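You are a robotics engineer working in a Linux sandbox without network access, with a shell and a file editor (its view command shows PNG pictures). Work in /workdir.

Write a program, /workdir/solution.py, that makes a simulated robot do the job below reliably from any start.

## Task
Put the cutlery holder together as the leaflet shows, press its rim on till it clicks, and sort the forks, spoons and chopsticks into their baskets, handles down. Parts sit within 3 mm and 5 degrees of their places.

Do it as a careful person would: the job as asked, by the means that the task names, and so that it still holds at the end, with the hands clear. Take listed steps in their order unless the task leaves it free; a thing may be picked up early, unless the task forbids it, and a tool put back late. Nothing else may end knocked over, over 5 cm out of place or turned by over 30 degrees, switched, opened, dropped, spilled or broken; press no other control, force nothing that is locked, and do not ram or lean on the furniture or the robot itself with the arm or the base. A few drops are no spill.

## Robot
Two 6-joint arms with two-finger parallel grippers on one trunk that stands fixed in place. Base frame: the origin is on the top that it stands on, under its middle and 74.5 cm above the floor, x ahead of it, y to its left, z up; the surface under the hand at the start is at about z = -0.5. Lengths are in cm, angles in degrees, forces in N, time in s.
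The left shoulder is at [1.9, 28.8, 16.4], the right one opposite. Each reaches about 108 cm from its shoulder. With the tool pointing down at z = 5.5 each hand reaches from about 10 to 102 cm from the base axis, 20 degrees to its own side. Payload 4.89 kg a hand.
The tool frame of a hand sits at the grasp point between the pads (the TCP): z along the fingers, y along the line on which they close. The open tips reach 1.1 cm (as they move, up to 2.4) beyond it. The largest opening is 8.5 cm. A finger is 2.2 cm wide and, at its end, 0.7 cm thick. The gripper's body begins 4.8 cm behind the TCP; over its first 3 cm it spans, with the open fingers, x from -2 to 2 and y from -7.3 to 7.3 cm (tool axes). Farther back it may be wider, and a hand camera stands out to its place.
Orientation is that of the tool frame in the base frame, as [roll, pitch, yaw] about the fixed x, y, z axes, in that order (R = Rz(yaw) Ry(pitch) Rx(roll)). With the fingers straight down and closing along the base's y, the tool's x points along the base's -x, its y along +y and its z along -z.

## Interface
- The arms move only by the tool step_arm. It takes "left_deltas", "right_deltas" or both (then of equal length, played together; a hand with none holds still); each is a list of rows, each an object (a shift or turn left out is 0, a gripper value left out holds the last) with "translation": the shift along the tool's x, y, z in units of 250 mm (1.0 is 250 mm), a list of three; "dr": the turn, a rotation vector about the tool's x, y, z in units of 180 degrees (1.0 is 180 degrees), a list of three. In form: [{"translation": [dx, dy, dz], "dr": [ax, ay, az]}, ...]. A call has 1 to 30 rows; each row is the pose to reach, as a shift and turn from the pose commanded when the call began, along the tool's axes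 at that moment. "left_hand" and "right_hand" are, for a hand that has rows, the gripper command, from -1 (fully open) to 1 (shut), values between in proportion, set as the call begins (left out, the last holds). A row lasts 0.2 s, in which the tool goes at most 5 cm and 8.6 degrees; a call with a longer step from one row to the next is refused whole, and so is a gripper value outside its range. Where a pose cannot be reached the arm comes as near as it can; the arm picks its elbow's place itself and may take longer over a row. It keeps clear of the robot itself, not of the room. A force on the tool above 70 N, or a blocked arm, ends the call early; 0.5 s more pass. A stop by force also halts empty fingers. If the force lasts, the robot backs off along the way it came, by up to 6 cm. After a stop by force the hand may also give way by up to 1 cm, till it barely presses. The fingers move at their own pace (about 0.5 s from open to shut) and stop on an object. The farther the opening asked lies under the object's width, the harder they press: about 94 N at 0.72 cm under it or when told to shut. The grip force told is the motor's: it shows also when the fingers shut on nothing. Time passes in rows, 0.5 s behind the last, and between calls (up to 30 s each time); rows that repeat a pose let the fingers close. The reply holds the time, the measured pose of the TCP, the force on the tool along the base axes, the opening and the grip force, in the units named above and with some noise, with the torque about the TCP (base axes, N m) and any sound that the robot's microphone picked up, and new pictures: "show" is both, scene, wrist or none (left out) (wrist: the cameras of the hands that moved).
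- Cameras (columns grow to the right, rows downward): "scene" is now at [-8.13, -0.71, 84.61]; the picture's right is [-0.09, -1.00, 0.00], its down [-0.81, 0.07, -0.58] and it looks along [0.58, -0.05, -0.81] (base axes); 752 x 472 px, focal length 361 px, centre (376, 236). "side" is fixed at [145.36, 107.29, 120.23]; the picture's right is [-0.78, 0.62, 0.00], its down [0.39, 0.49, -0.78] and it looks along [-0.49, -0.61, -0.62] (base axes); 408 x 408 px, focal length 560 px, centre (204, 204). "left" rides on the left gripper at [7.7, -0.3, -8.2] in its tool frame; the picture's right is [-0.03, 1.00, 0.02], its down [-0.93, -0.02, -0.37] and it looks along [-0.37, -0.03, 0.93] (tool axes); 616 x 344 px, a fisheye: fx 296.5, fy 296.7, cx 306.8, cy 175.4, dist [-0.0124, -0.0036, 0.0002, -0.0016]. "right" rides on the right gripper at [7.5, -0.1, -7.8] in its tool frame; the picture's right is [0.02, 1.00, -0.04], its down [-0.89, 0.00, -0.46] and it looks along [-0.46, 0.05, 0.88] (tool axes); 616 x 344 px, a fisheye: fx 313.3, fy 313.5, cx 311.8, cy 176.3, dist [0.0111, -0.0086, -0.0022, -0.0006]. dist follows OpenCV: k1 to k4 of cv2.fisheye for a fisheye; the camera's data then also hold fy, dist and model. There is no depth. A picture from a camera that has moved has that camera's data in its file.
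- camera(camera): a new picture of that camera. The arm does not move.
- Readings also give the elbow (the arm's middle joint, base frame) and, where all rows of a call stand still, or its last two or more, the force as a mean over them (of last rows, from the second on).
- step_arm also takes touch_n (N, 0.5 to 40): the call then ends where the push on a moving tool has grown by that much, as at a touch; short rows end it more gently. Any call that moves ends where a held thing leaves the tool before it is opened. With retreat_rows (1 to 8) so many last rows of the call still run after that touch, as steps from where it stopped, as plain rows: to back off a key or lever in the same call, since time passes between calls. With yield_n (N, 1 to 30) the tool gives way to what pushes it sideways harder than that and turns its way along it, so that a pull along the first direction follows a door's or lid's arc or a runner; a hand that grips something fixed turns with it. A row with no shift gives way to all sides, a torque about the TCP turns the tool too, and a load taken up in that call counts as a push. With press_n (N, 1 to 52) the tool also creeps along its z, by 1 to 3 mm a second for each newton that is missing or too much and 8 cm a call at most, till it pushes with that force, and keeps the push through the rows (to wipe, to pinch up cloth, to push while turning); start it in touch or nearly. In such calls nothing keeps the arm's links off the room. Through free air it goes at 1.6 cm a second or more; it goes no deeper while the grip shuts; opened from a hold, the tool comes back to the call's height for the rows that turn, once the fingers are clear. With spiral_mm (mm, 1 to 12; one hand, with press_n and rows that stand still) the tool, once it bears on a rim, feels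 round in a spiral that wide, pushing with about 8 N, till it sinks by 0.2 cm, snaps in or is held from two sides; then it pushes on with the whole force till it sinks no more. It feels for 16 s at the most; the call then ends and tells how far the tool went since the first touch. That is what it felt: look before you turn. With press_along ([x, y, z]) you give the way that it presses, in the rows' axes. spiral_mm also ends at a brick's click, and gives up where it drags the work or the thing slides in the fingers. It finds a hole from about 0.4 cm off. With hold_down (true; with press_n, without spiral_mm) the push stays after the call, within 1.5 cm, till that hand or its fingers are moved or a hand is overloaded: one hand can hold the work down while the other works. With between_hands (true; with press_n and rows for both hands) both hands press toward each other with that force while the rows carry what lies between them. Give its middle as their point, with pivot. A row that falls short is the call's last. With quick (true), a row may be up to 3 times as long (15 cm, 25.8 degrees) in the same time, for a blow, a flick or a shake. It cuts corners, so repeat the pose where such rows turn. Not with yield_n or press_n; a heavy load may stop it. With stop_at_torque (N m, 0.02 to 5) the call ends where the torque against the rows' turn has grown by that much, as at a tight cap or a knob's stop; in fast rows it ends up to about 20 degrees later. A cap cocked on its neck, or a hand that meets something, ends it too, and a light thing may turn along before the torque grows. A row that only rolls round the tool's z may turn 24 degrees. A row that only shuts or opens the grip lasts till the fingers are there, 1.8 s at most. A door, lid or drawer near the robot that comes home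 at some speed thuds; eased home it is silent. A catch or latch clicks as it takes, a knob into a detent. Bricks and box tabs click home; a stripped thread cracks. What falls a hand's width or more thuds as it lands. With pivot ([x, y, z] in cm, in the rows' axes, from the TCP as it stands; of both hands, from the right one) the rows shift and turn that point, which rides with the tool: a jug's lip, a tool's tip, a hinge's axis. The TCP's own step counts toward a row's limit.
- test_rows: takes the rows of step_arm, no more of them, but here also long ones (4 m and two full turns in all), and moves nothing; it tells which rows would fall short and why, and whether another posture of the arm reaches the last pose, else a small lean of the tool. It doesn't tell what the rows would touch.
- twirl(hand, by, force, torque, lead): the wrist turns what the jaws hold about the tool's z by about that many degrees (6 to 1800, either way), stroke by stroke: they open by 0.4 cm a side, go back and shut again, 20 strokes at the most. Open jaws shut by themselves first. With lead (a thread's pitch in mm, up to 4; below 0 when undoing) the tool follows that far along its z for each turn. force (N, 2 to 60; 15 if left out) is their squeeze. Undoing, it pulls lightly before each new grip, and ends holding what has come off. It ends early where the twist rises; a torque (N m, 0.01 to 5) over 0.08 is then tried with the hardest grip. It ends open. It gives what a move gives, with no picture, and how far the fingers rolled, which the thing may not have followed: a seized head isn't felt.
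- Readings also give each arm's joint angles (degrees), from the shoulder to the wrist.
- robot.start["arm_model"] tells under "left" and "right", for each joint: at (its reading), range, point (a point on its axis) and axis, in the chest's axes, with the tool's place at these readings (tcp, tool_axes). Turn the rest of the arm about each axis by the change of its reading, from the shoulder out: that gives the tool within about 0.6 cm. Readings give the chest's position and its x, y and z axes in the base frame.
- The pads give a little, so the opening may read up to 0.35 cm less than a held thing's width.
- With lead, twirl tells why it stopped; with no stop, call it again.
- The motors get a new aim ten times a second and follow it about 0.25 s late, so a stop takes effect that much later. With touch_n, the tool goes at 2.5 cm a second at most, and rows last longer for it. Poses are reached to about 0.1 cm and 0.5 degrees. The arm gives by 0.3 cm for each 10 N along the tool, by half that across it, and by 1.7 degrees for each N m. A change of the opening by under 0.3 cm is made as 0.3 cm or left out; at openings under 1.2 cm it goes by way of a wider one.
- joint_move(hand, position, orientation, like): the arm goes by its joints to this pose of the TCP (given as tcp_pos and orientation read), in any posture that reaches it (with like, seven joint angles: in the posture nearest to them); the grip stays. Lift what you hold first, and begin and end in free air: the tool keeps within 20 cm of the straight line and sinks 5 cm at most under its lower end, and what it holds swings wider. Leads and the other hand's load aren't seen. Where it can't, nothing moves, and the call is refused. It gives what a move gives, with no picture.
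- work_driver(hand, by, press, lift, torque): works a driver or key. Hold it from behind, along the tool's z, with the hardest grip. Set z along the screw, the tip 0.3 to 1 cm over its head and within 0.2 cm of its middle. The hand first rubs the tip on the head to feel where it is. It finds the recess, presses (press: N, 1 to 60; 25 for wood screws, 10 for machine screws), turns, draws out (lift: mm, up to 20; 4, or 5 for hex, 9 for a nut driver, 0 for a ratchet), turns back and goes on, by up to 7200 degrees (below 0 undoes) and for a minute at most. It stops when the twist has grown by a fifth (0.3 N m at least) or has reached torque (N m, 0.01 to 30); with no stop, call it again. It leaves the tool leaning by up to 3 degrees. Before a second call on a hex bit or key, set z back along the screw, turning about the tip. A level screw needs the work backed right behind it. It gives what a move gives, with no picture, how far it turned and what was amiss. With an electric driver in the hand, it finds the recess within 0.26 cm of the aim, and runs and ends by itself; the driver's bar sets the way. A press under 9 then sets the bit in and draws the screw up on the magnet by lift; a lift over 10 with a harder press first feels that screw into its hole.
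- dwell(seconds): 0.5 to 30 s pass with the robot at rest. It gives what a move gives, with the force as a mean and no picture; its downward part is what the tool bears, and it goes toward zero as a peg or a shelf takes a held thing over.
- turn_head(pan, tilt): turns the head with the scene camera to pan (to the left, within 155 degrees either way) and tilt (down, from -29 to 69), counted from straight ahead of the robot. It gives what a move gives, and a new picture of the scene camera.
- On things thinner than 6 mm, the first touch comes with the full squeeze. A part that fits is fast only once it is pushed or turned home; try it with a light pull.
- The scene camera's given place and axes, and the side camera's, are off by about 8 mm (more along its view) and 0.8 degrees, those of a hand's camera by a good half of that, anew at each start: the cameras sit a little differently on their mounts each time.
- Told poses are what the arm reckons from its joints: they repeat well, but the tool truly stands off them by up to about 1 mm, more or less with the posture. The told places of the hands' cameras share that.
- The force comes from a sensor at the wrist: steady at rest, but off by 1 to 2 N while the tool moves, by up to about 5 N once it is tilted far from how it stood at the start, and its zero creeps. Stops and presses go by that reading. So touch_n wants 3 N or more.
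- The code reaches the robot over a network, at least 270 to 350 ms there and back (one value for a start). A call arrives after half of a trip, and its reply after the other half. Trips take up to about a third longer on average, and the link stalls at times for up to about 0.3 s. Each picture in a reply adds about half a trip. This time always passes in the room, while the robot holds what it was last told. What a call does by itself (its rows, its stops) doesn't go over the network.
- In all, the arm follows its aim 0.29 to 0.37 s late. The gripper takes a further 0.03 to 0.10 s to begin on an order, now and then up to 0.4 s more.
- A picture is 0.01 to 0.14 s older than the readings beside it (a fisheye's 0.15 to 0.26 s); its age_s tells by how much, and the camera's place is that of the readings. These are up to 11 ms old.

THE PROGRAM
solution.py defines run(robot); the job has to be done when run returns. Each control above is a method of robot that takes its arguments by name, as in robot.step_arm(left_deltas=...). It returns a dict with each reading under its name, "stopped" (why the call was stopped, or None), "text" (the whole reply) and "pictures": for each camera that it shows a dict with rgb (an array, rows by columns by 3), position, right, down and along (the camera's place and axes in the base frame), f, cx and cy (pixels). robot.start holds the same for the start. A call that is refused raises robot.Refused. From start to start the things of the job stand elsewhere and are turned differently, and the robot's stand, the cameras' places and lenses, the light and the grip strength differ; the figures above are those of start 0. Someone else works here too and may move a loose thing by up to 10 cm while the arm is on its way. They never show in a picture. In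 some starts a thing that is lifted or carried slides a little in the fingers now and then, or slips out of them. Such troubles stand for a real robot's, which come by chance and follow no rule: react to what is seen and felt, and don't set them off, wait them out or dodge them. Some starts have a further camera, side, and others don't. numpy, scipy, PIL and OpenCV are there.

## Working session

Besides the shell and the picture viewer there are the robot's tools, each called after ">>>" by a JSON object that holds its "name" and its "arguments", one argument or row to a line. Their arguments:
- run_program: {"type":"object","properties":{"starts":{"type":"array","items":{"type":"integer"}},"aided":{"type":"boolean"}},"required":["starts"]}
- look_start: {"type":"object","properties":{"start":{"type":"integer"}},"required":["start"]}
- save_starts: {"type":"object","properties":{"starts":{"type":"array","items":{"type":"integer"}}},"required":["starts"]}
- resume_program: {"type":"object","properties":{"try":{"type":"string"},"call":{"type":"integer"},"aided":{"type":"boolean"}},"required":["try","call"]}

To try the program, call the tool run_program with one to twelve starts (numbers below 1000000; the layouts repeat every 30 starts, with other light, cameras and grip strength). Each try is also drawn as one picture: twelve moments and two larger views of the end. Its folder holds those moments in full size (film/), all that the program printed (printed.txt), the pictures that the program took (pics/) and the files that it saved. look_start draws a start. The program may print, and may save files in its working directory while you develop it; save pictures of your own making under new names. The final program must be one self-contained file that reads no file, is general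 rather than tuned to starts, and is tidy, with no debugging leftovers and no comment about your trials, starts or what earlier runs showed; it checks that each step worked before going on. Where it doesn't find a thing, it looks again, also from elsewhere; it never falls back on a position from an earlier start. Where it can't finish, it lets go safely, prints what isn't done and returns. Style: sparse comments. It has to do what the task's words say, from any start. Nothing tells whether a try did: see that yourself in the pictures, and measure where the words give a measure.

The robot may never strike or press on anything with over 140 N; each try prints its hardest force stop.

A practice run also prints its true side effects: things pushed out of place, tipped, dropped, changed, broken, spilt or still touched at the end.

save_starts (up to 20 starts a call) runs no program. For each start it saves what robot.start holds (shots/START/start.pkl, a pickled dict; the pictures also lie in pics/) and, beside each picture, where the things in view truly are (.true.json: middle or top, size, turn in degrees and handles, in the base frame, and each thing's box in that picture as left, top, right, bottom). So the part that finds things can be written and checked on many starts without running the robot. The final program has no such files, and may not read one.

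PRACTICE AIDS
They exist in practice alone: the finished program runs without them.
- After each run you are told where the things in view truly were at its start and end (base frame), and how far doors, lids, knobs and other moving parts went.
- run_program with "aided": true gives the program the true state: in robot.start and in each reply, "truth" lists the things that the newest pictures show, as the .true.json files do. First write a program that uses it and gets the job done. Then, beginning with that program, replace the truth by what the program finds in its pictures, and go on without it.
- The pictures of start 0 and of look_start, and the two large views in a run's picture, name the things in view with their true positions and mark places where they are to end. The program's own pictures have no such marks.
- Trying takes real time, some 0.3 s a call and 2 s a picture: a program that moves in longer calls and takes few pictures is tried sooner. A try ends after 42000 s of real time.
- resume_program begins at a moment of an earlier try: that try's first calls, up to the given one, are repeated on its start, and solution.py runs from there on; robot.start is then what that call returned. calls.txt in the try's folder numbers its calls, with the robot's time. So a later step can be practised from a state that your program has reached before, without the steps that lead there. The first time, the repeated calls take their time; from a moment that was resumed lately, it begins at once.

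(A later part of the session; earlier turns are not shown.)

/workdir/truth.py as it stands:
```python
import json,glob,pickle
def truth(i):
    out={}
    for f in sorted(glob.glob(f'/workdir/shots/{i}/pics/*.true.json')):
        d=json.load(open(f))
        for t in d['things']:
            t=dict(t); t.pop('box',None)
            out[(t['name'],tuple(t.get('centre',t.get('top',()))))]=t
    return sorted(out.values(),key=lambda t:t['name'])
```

```bash
cd /workdir; cut -c1-400 runs/004_start0/printed.txt; ls runs/004_start0 runs/004_start0/pics runs/004_start0/film; head -20 runs/004_start0/calls.txt | cut -c1-200
```

```text
[{'name': 'steel sleeve', 'centre': [66.1, -1.9, 4.5], 'size': [23.4, 6.8, 8.4], 'yaw': -92.0, 'tilt': 0, 'foot_top_z': [0.3, 8.7]}, {'name': 'green chopstick basket', 'centre': [36.3, 36.1, 5.5], 'size': [7.2, 6.0, 10.4], 'yaw': 89.0, 'tilt': 0, 'foot_top_z': [0.3, 10.7]}, {'name': 'red chopstick', 'centre': [52.1, -33.2, 1.4], 'size': [21.0, 0.7, 0.7], 'yaw': -88.0, 'tilt': 0, 'foot_top_z': [1.0
['Refused', 'start']
clock: 1.9
left_tcp_pos: [54.61, 12.9, 28.56]
left_orientation: [180.0, 0.0, -179.9]
left_contact_force: [-0.3, 0.2, 0.1]
left_moment: [-0.04, -0.05, 0.0]
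left_width: 8.53
left_grip_force: 0.1
left_joint angles: [17.2, 8.5, 0.0, 89.9, 98.3, 90.0, 17.3]
left_elbow: [11.8, 39.49, 58.4]
right_tcp_pos: [49.9, -45.0, 35.01]
right_orientation: [179.8, 0.1, -179.9]
right_contact_force: [-0.2, -0.1, -0.1]
right_moment: [0.01, -0.04, 0.0]
right_width: 8.53
right_grip_force: 0.1
right_joint angles: [-21.7, -9.9, 0.0, 98.5, 88.7, 89.8, -21.8]
right_elbow: [-0.5, -38.61, 58.29]
right joints allow a turn about the tool's z of: [190.0, -150.0]
chest position: [-0.02, -0.02, 16.41]
chest axes: [[1.0, -0.0001, 0.0], [0.0001, 1.0, 0.0], [0.0, 0.0, 1.0]]
head pan, tilt: [-5.2, 54.3]
dict_keys(['stopped', 'text', 'clock', 'left_tcp_pos', 'left_orientation', 'left_contact_force', 'left_moment', 'left_width', 'left_grip_force', 'left_joint angles', 'left_elbow', 'right_tcp_pos', 'right_orientation', 'right_contact_force', 'right_moment', 'right_width', 'right_grip_force', 'right_joint angles', 'right_elbow', "right joints allow a turn about the tool's z of", 'chest position', 'c
 left t 5.3 p [50.02  7.97 32.02] err [ 0.02 -0.03  0.02] [ 0.1 -0.  -0.2] F [-0.4 -0.3  0.4] M [ 0.01 -0.04  0.01] w 8.53 q [23.8, 6.6, 0.0, 86.8, 93.4, 90.1, -66.4]
 left t 8.5 p [49.99  2.98 31.99] err [-0.01 -0.02 -0.01] [0.19 0.12 0.1 ] F [-0.8 -0.8  0.5] M [ 0.09 -0.07  0.02] w 8.53 q [28.5, 11.1, 0.0, 81.7, 92.6, 90.2, -146.5]
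 left t 11.1 p [45.98  1.97 28.03] err [-0.02 -0.03  0.03] [-0.09  0.1   0.06] F [ 0.6  0.3 -0.4] M [-0.05  0.13  0.05] w 8.53 q [24.7, 24.8, 0.0, 67.9, 60.6, 74.9, -157.6]
 left t 13.3 p [37.99  9.99 27.97] err [-0.01 -0.01 -0.03] [-0.17  0.19  0.22] F [0.8 0.8 0.4] M [-0.1   0.07  0.1 ] w 8.53 q [20.5, 9.2, 0.0, 88.4, 64.5, 77.1, -161.3]
 left t 15.6 p [37.9  -6.   27.93] err [-0.1  -0.   -0.07] [ 0.16  0.21 -0.02] F [0.8 0.8 0.3] M [-0.09  0.1   0.08] w 8.53 q [34.3, 23.5, 0.0, 70.5, 64.2, 70.1, -149.0]
 left t 18.4 p [39.99  9.99 16.  ] err [-0.01 -0.01 -0.  ] [-0.18  0.39  0.22] F [ 0.4  0.3 -0.2] M [-0.07  0.06  0.06] w 8.53 q [19.7, 15.9, 0.0, 98.2, 80.8, 77.4, -161.9]
 left t 20.6 p [39.91 -6.07 15.96] err [-0.09 -0.07 -0.04] [ 0.15  0.31 -0.12] F [0.8 0.8 0.2] M [-0.13  0.08  0.1 ] w 8.53 q [33.4, 28.9, 0.0, 80.3, 79.2, 70.6, -149.9]
 left t 23.2 p [32.96 11.95 27.01] err [-0.04 -0.05  0.01] [ 0.08 -0.1  -0.06] F [0.7 0.8 0.1] M [-0.1   0.08  0.09] w 8.53 q [19.8, 4.8, 0.0, 95.6, 62.5, 76.3, -162.9]
 left t 25.3 p [32.96  2.99 27.03] err [-0.04 -0.01  0.03] [ 0.38  0.01 -0.32] F [ 0.9  1.  -0.2] M [-0.11  0.15  0.1 ] w 8.53 q [28.8, 12.4, 0.0, 87.1, 63.5, 71.2, -155.5]
 left t 27.4 p [32.97 -6.06 26.99] err [-0.03 -0.06 -0.01] [ 0.38  0.01 -0.32] F [ 0.6  1.1 -0.5] M [-0.14  0.12  0.12] w 8.53 q [36.2, 21.1, 0.0, 76.3, 63.7, 67.0, -149.0]
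 left t 29.5 p [35.99 -6.   18.99] err [-0.01  0.   -0.01] [ 0.22  0.21 -0.19] F [0.9 1.3 0.7] M [-0.16  0.03  0.13] w 8.53 q [34.5, 26.2, 0.0, 80.7, 72.6, 67.7, -150.6]
 left t 31.7 p [35.95  4.04 18.98] err [-0.05  0.04 -0.02] [-0.08  0.1   0.06] F [0.6 0.5 0.4] M [-0.05  0.04  0.05] w 8.53 q [26.2, 17.2, 0.0, 93.1, 73.7, 72.1, -157.7]
 left t 34.0 p [38.94 -6.   10.96] err [-0.06  0.   -0.04] [0.07 0.2  0.04] F [0.4 1.  0.4] M [-0.13  0.05  0.12] w 8.53 q [33.8, 30.5, 0.0, 85.8, 86.5, 70.3, -149.4]
 left t 36.4 p [38.91  7.98 11.  ] err [-0.09 -0.02  0.  ] [-0.08 -0.   -0.04] F [0.4 0.6 0.3] M [-0.09  0.01  0.07] w 8.53 q [22.2, 19.2, 0.0, 102.0, 88.7, 76.4, -159.9]
 left t 48.0 p [4.592e+01 1.000e-02 1.797e+01] err [-0.08  0.01 -0.03] [ 0.1 -0.  -0.2] F [-0.3 -0.4  0.4] M [0.05 0.   0.02] w 8.53 q [33.1, 14.1, 0.0, 99.1, 113.2, 90.1, 32.9]
 left t 50.2 p [ 5.592e+01 -1.000e-02  1.796e+01] err [-0.08 -0.01 -0.04] [ 0.1  0.1 -0.2] F [-0.7 -0.5  0.7] M [ 0.06 -0.09  0.04] w 8.53 q [28.2, 23.6, 0.0, 86.1, 109.5, 90.0, 28.0]
 left t 52.4 p [ 6.595e+01 -2.000e-02  1.793e+01] err [-0.05 -0.02 -0.07] [ 0.   0.1 -0.2] F [-0.3 -0.4  0.6] M [ 0.02 -0.01  0.04] w 8.53 q [24.5, 34.3, 0.0, 69.6, 103.7, 90.0, 24.3]
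 left t 54.3 p [65.97 -2.04 13.03] err [-0.03 -0.04  0.03] [ 0.1 -0.  -0.2] F [-0.5 -0.1  0.9] M [ 0.   -0.04  0.02] w 8.53 q [25.9, 37.9, 0.0, 71.0, 108.9, 90.1, 25.7]
 left t 56.8 p [ 4.992e+01 -2.000e-02  1.001e+01] err [-0.08 -0.02  0.01] [-0.  -0.2 -0.2] F [-0.2 -0.7  0.3] M [0.09 0.01 0.03] w 8.53 q [31.0, 22.7, 0.0, 100.4, 123.3, 90.1, 30.8]
taken [{'name': 'steel sleeve', 'centre': [66.1, -1.9, 4.5], 'size': [23.4, 6.8, 8.4], 'yaw': -92.0, 'tilt': 0, 'foot_top_z': [0.3, 8.7]}, {'name': 'green chopstick basket', 'centre': [36.3, 36.1, 5.5], 'size': [7.2, 6.0, 10.4], 'yaw': 89.0, 'tilt': 0, 'foot_top_z': [0.3, 10.7]}, {'name': 'red chopstick', 'centre': [52.1, -33.2, 1.4], 'size': [21.0, 0.7, 0.7], 'yaw': -88.0, 'tilt': 0, 'foot_top_z'
 left t 62.3 p [37.94 35.94 19.96] err [-0.06 -0.06 -0.04] [-0.2 -0.1 -0.2] F [-0.3 -0.2  0.2] M [ 0.05 -0.03  0.02] w 8.53 q [-13.8, -25.3, 0.0, 131.1, 105.9, 89.8, -14.1]
 left t 64.3 p [36.29 35.96 13.96] err [-0.01 -0.04 -0.04] [ 0.   0.  -0.2] F [-0.9  0.   0.4] M [-0.02 -0.11  0.04] w 8.53 q [-14.5, -24.4, 0.0, 140.0, 115.6, 90.0, -14.7]
 left t 66.2 p [30.04 36.   13.98] err [ 0.04  0.   -0.02] [-0.  -0.2 -0.2] F [-0.4 -0.2  0.2] M [ 0.03 -0.03  0.05] w 8.53 q [-18.8, -39.1, 0.0, 145.8, 106.8, 89.9, -19.0]
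 left t 68.9 p [46.08 29.98 15.98] err [ 0.08 -0.02 -0.02] [ 0.   0.  -0.3] F [-0.9 -0.3  0.1] M [ 0.02 -0.12  0.02] w 8.53 q [-2.0, -6.7, 0.0, 124.8, 118.0, 90.0, -2.2]
 left t 71.2 p [57.98 25.96  9.93] err [-0.02 -0.04 -0.07] [ 0.1  0.1 -0.2] F [-0.7 -0.7  0.7] M [ 0.05 -0.07  0.07] w 8.53 q [2.9, 15.3, 0.0, 111.1, 126.2, 90.1, 2.7]
[{'name': 'steel sleeve', 'centre': [66.1, -1.9, 4.5], 'size': [23.4, 6.8, 8.4], 'yaw': -92.0, 'tilt': 0, 'foot_top_z': [0.3, 8.7]}, {'name': 'green chopstick basket', 'centre': [36.3, 36.1, 5.5], 'size': [7.2, 6.0, 10.4], 'yaw': 89.0, 'tilt': 0, 'foot_top_z': [0.3, 10.7]}, {'name': 'red chopstick', 'centre': [52.1, -33.2, 1.4], 'size': [21.0, 0.7, 0.7], 'yaw': -88.0, 'tilt': 0, 'foot_top_z': [1.0
runs/004_start0:
calls.txt
film
film.png
pics
printed.txt
solution.py

runs/004_start0/film:
00_0s.png
01_5s.png
02_18s.png
03_24s.png
04_30s.png
05_36s.png
06_48s.png
07_54s.png
08_62s.png
09_69s.png
10_75s.png
11_75s.png

runs/004_start0/pics:
000_left.json
000_left.png
000_right.json
000_right.png
000_scene.json
000_scene.png
000_side.json
000_side.png
005_left.json
005_left.png
008_left.json
008_left.png
010_left.json
010_left.png
012_left.json
012_left.png
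015_left.json
015_left.png
017_left.json
017_left.png
019_left.json
019_left.png
022_left.json
022_left.png
024_left.json
024_left.png
027_left.json
027_left.png
029_left.json
029_left.png
031_left.json
031_left.png
034_left.json
034_left.png
041_left.json
041_left.png
043_left.json
043_left.png
045_left.json
045_left.png
048_left.json
048_left.png
050_left.json
050_left.png
051_left.json
051_left.png
055_left.json
055_left.png
057_left.json
057_left.png
059_left.json
059_left.png
062_left.json
062_left.png
064_left.json
064_left.png
067_scene.json
067_scene.png
1 1.9 s step_arm
2 5.3 s step_arm
3 8.5 s step_arm
4 8.9 s camera
5 11.1 s step_arm
6 11.5 s camera
7 13.3 s step_arm
8 13.6 s camera
9 15.6 s step_arm
10 15.9 s camera
11 18.4 s step_arm
12 18.6 s camera
13 20.6 s step_arm
14 20.9 s camera
15 23.2 s step_arm
16 23.6 s camera
17 25.3 s step_arm
18 25.6 s camera
19 27.4 s step_arm
20 27.7 s camera
```

View /workdir/runs/004_start0/film.png

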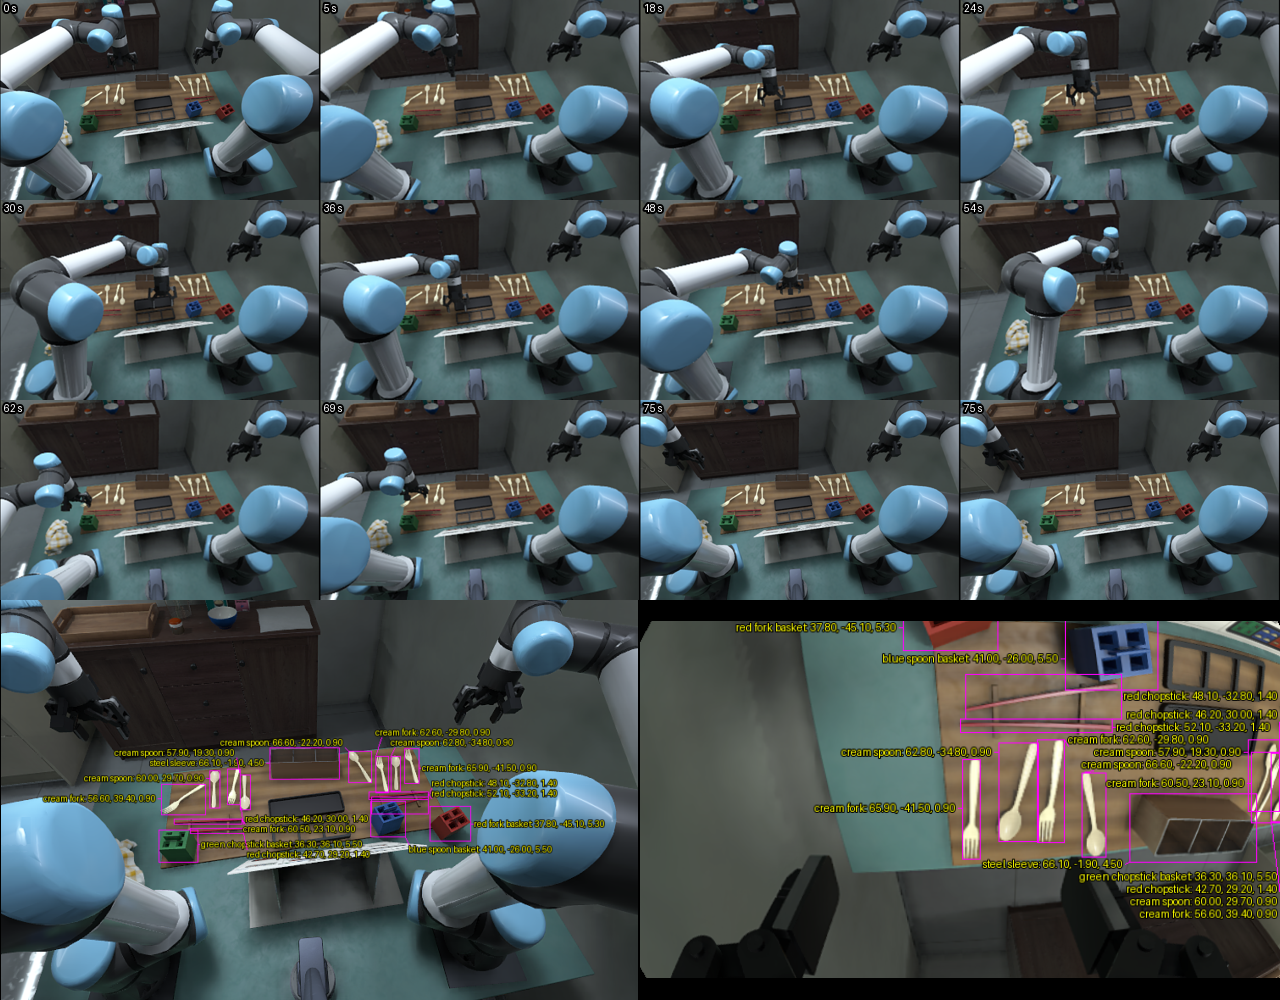

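```bash
cd /workdir; cat > mont.py <<'E'
import sys,cv2,numpy as np,glob,os
# mont.py out cols scale rot files...
out,cols,sc,rot=sys.argv[1],int(sys.argv[2]),float(sys.argv[3]),int(sys.argv[4])
ims=[]
for f in sys.argv[5:]:
    im=cv2.imread(f)
    if rot==1: im=im[::-1,::-1].copy()
    if rot==2: im=(255*(im/255.)**0.6).astype(np.uint8)
    im=cv2.resize(im,None,fx=sc,fy=sc,interpolation=cv2.INTER_CUBIC if sc>=1 else cv2.INTER_AREA)
    cv2.putText(im,'/'.join(f.split('/')[-3::2]) if f.count('/')>1 else os.path.basename(f),(4,14),0,0.45,(0,255,255),1)
    ims.append(im)
h=max(i.shape[0] for i in ims);w=max(i.shape[1] for i in ims)
ims=[cv2.copyMakeBorder(i,0,h-i.shape[0],0,w-i.shape[1],0) for i in ims]
while len(ims)%cols: ims.append(np.zeros_like(ims[0]))
cv2.imwrite(out,np.vstack([np.hstack(ims[i:i+cols]) for i in range(0,len(ims),cols)]))
E
P=runs/004_start0/pics; python3 mont.py v/a.png 2 1.5 0 $P/{005,008,010,012,015,017}_left.png;  python3 mont.py v/b.png 2 1.5 0 $P/{019,022,024,027,029,031,034}_left.png; python3 mont.py v/c.png 2 1.5 2 $P/{041,043,045,048,050}_left.png; python3 mont.py v/d.png 2 1.5 2 $P/{055,057,059,062,064}_left.png
```

```text
(no output)
```

View /workdir/v/a.png

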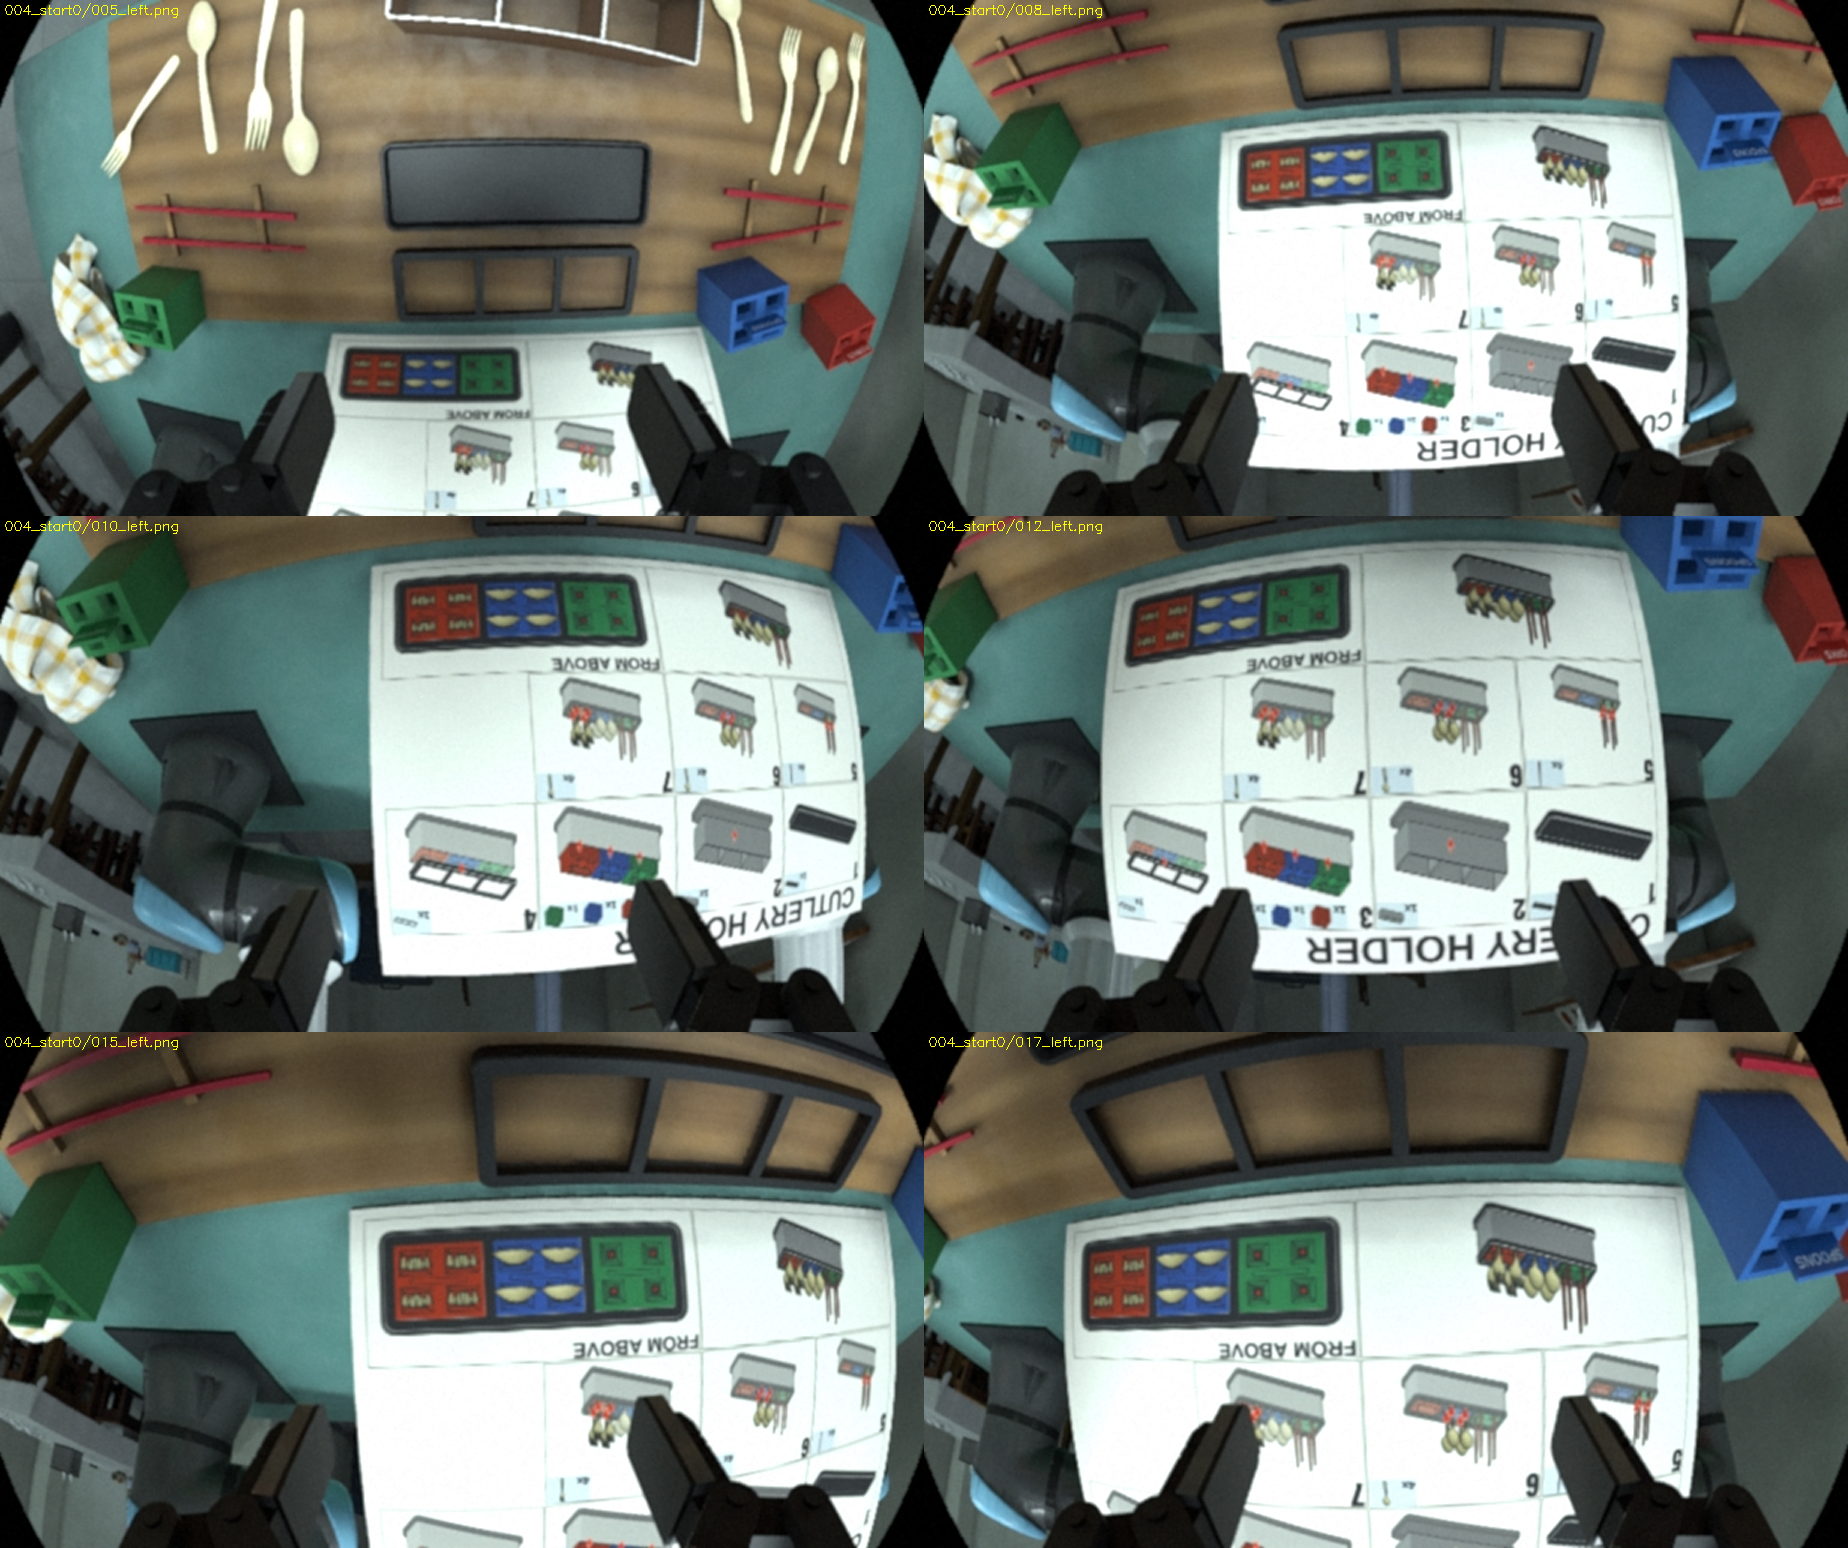

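View /workdir/v/c.png

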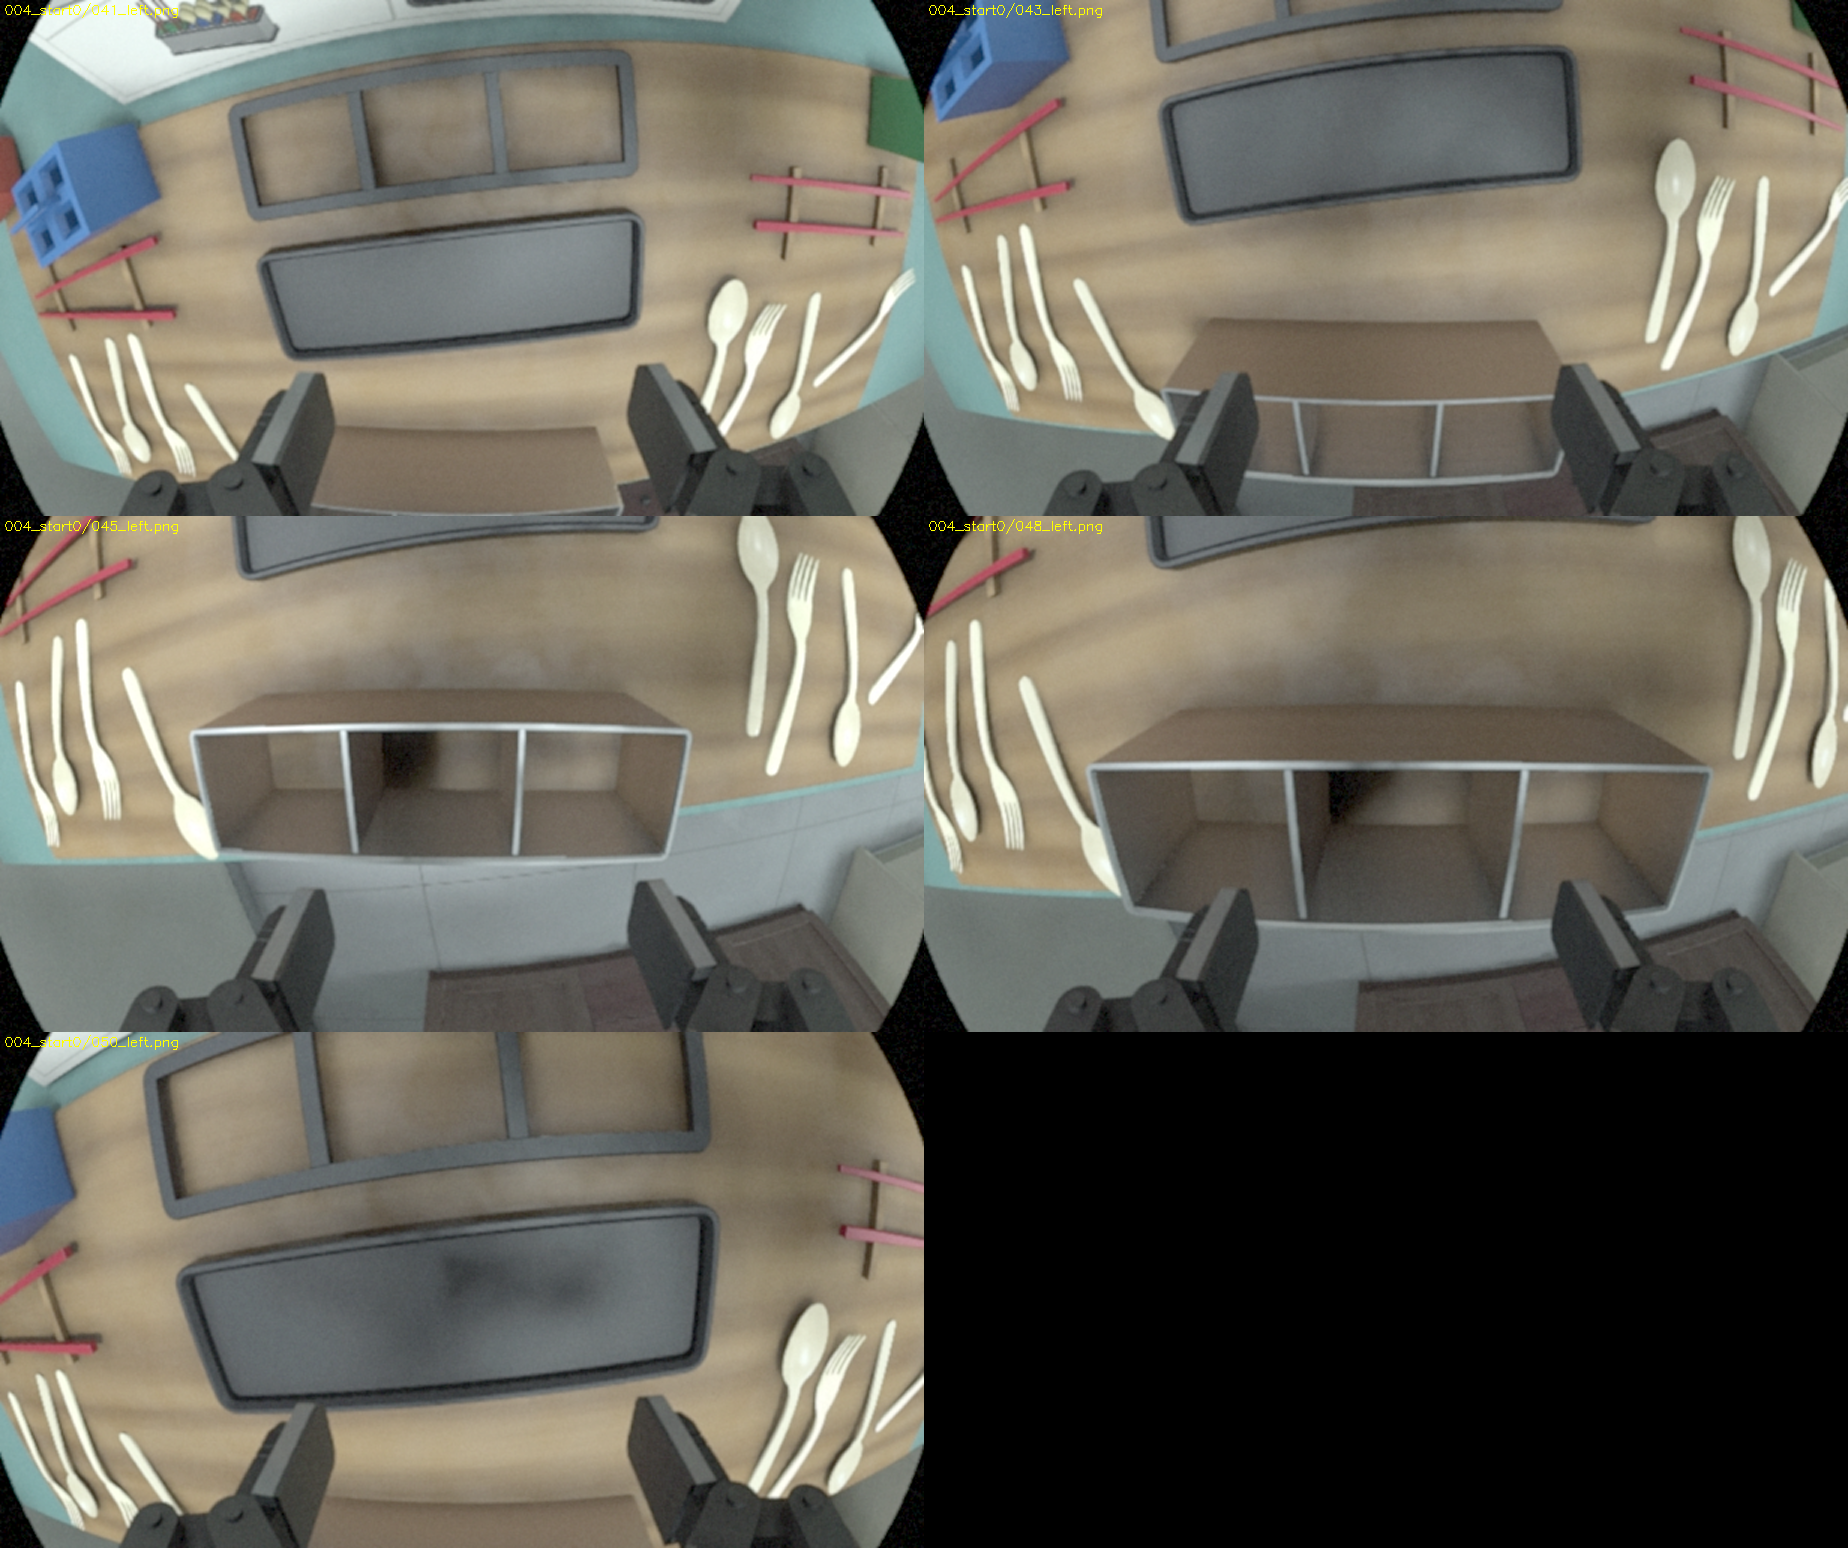

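View /workdir/v/d.png

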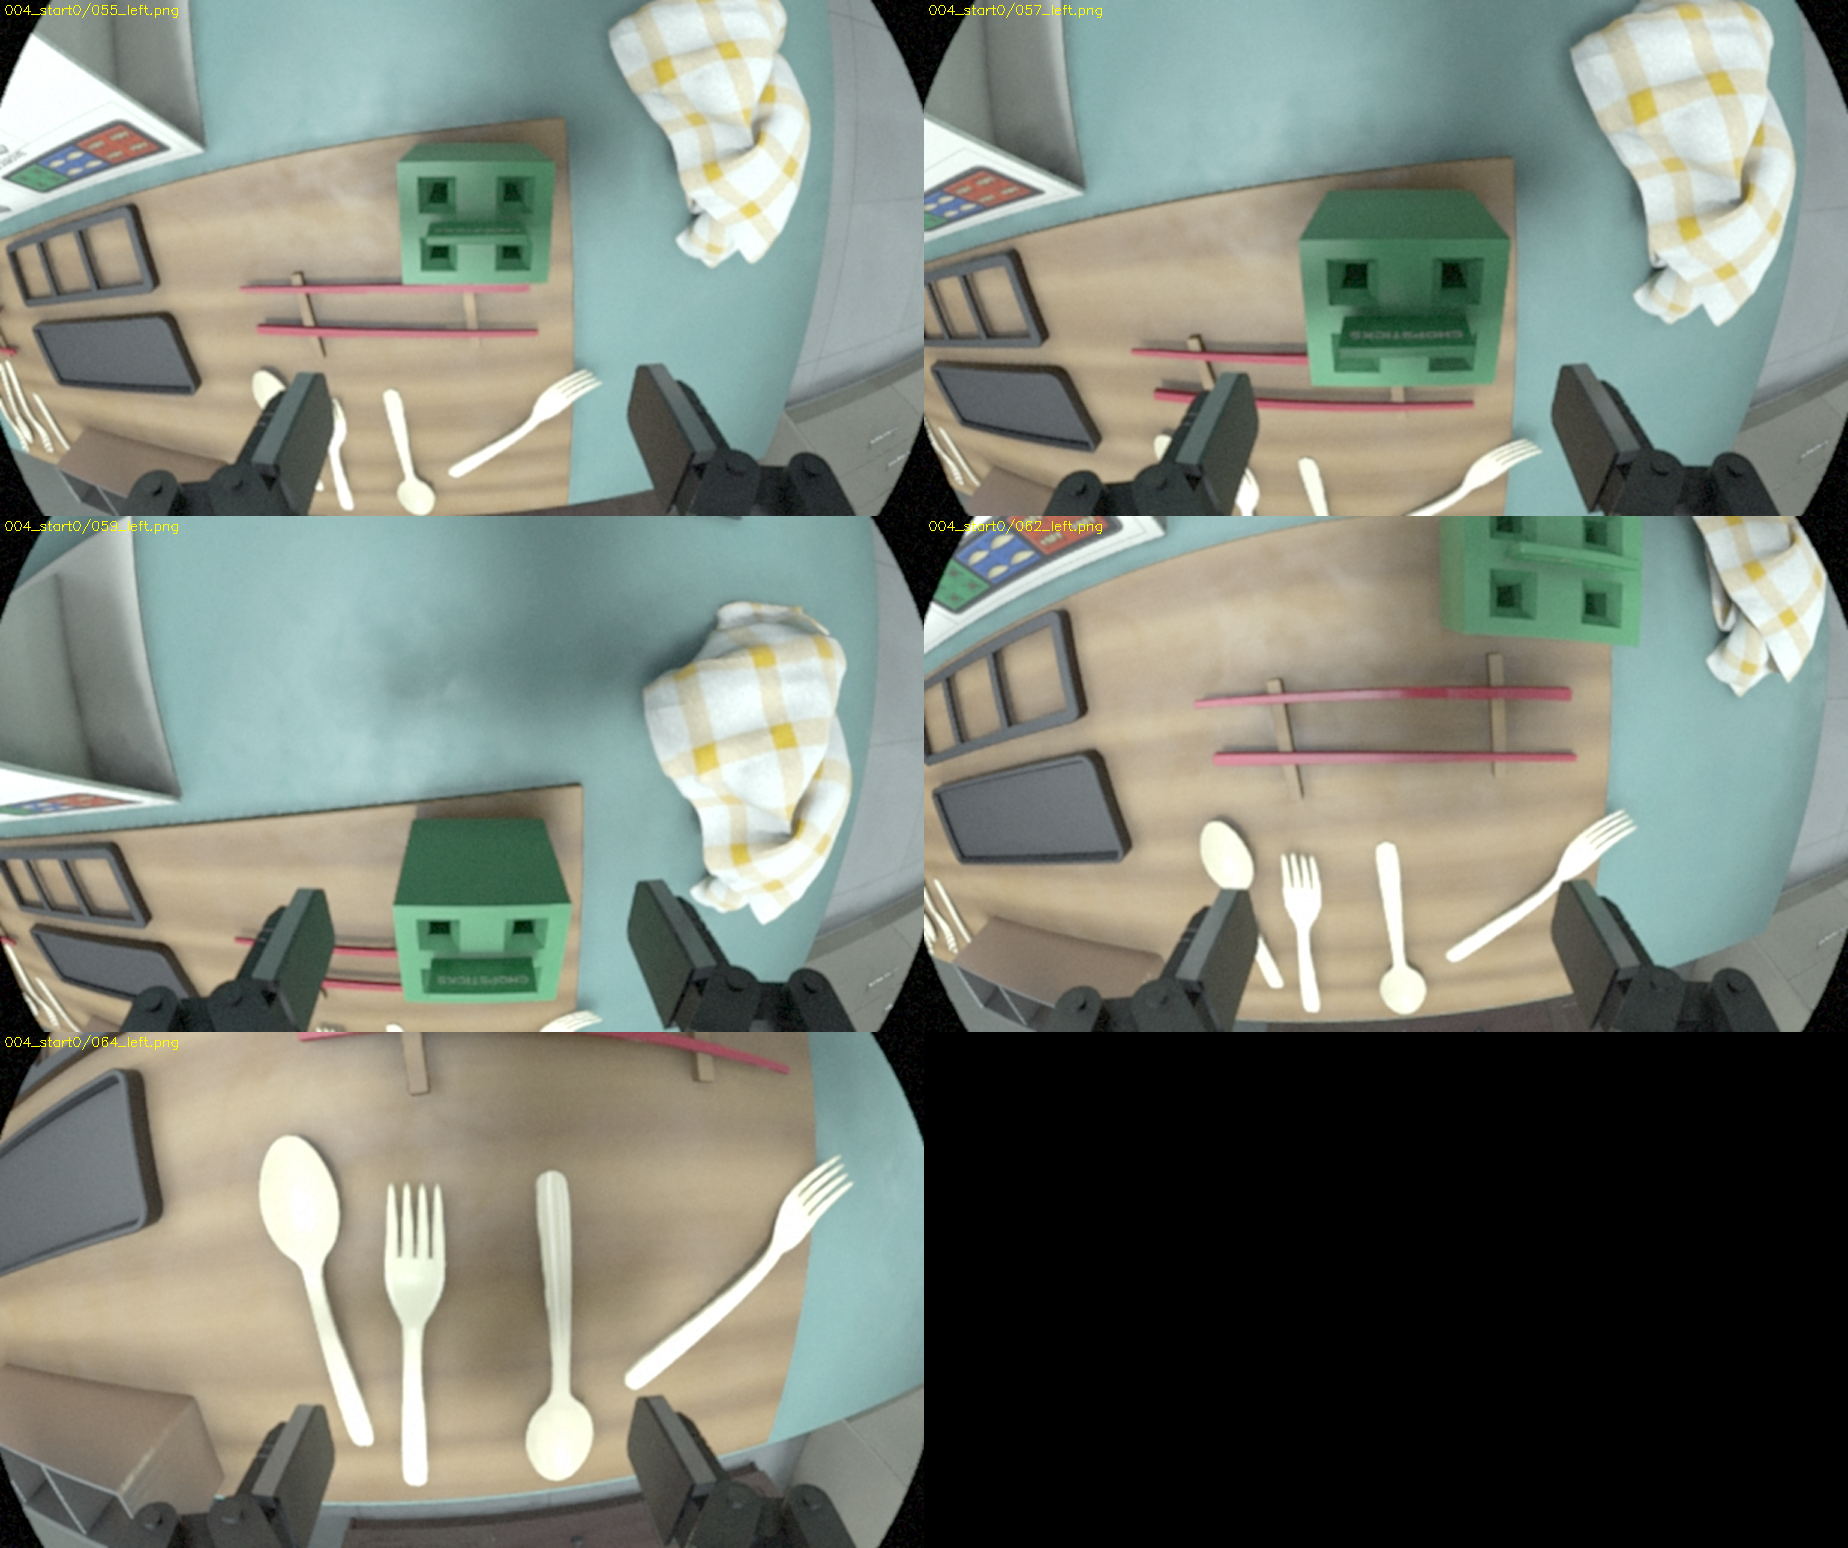

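```bash
cd /workdir; P=runs/004_start0/pics; python3 mont.py v/b.png 2 1.6 1 $P/{019,022,024,027,031,034}_left.png; cat > cam.py <<'E'
import numpy as np, cv2, json
class Cam:
    def __init__(s,d):
        if isinstance(d,str):
            f=d; d=json.load(open(f[:-4]+'.json')); d['rgb']=cv2.imread(f)[:,:,::-1].copy()
        s.d=d; s.rgb=d['rgb']; s.p=np.array(d['position'],float); s.R=np.array([d['right'],d['down'],d['along']],float).T
        s.f=d['f']; s.fy=d.get('fy',s.f); s.c=np.array([d['cx'],d['cy']]); s.k=d.get('dist') if d.get('model')=='fisheye' else None
    def proj(s,P):
        q=(np.asarray(P,float)-s.p)@s.R
        if s.k is None: return q[...,:2]/q[...,2:]*[s.f,s.fy]+s.c
        r=np.hypot(q[...,0],q[...,1])+1e-12; t=np.arctan2(r,q[...,2]); t2=t*t; k=s.k
        td=t*(1+t2*(k[0]+t2*(k[1]+t2*(k[2]+t2*k[3]))))
        return q[...,:2]*(td/r)[...,None]*[s.f,s.fy]+s.c
    def ray(s,uv):
        a=(np.asarray(uv,float)-s.c)/[s.f,s.fy]
        if s.k is None: q=np.concatenate([a,np.ones_like(a[...,:1])],-1)
        else:
            td=np.hypot(a[...,0],a[...,1])+1e-12; t=td.copy(); k=s.k
            for _ in range(10):
                t2=t*t; t=td/(1+t2*(k[0]+t2*(k[1]+t2*(k[2]+t2*k[3]))))
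            q=np.concatenate([a*(np.sin(t)/td)[...,None],np.cos(t)[...,None]],-1)
        q=q/np.linalg.norm(q,axis=-1,keepdims=True)
        return q@s.R.T
    def hit(s,uv,z):
        d=s.ray(uv); return s.p+d*((z-s.p[2])/d[...,2])[...,None]
    def plane(s,o,u,v,w,h,res,img=None):
        a=(np.arange(int(w/res))+.5)*res-w/2; b=(np.arange(int(h/res))+.5)*res-h/2
        P=np.array(o,float)+a[None,:,None]*np.array(u,float)+b[:,None,None]*np.array(v,float)
        m=s.proj(P).astype(np.float32)
        return cv2.remap(s.rgb if img is None else img,m[...,0],m[...,1],cv2.INTER_CUBIC)
def tri(obs):
    A=np.zeros((3,3));b=np.zeros(3)
    for c,uv in obs:
        d=c.ray(np.array(uv,float)); M=np.eye(3)-np.outer(d,d); A+=M; b+=M@c.p
    P=np.linalg.solve(A,b); return P,[np.round(c.proj(P)-uv,1) for c,uv in obs]
E
python3 -c "
from cam import *
from truth import *
ims=[]
for i in range(30):
    c=Cam(f'shots/{i}/pics/000_side.png')
    s=[t for t in truth(i) if 'sleeve' in t['name']][0]['centre']
    im=c.plane([s[0]-42,s[1],14],[0,1,0],[.5,0,-.866],60,50,0.2)[:,:,::-1].copy()
    cv2.putText(im,str(i),(4,14),0,0.5,(0,255,255),1); ims.append(im)
cv2.imwrite('v/a.png',np.vstack([np.hstack(ims[i:i+6]) for i in range(0,30,6)]))
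"
```

```text
(no output)
```

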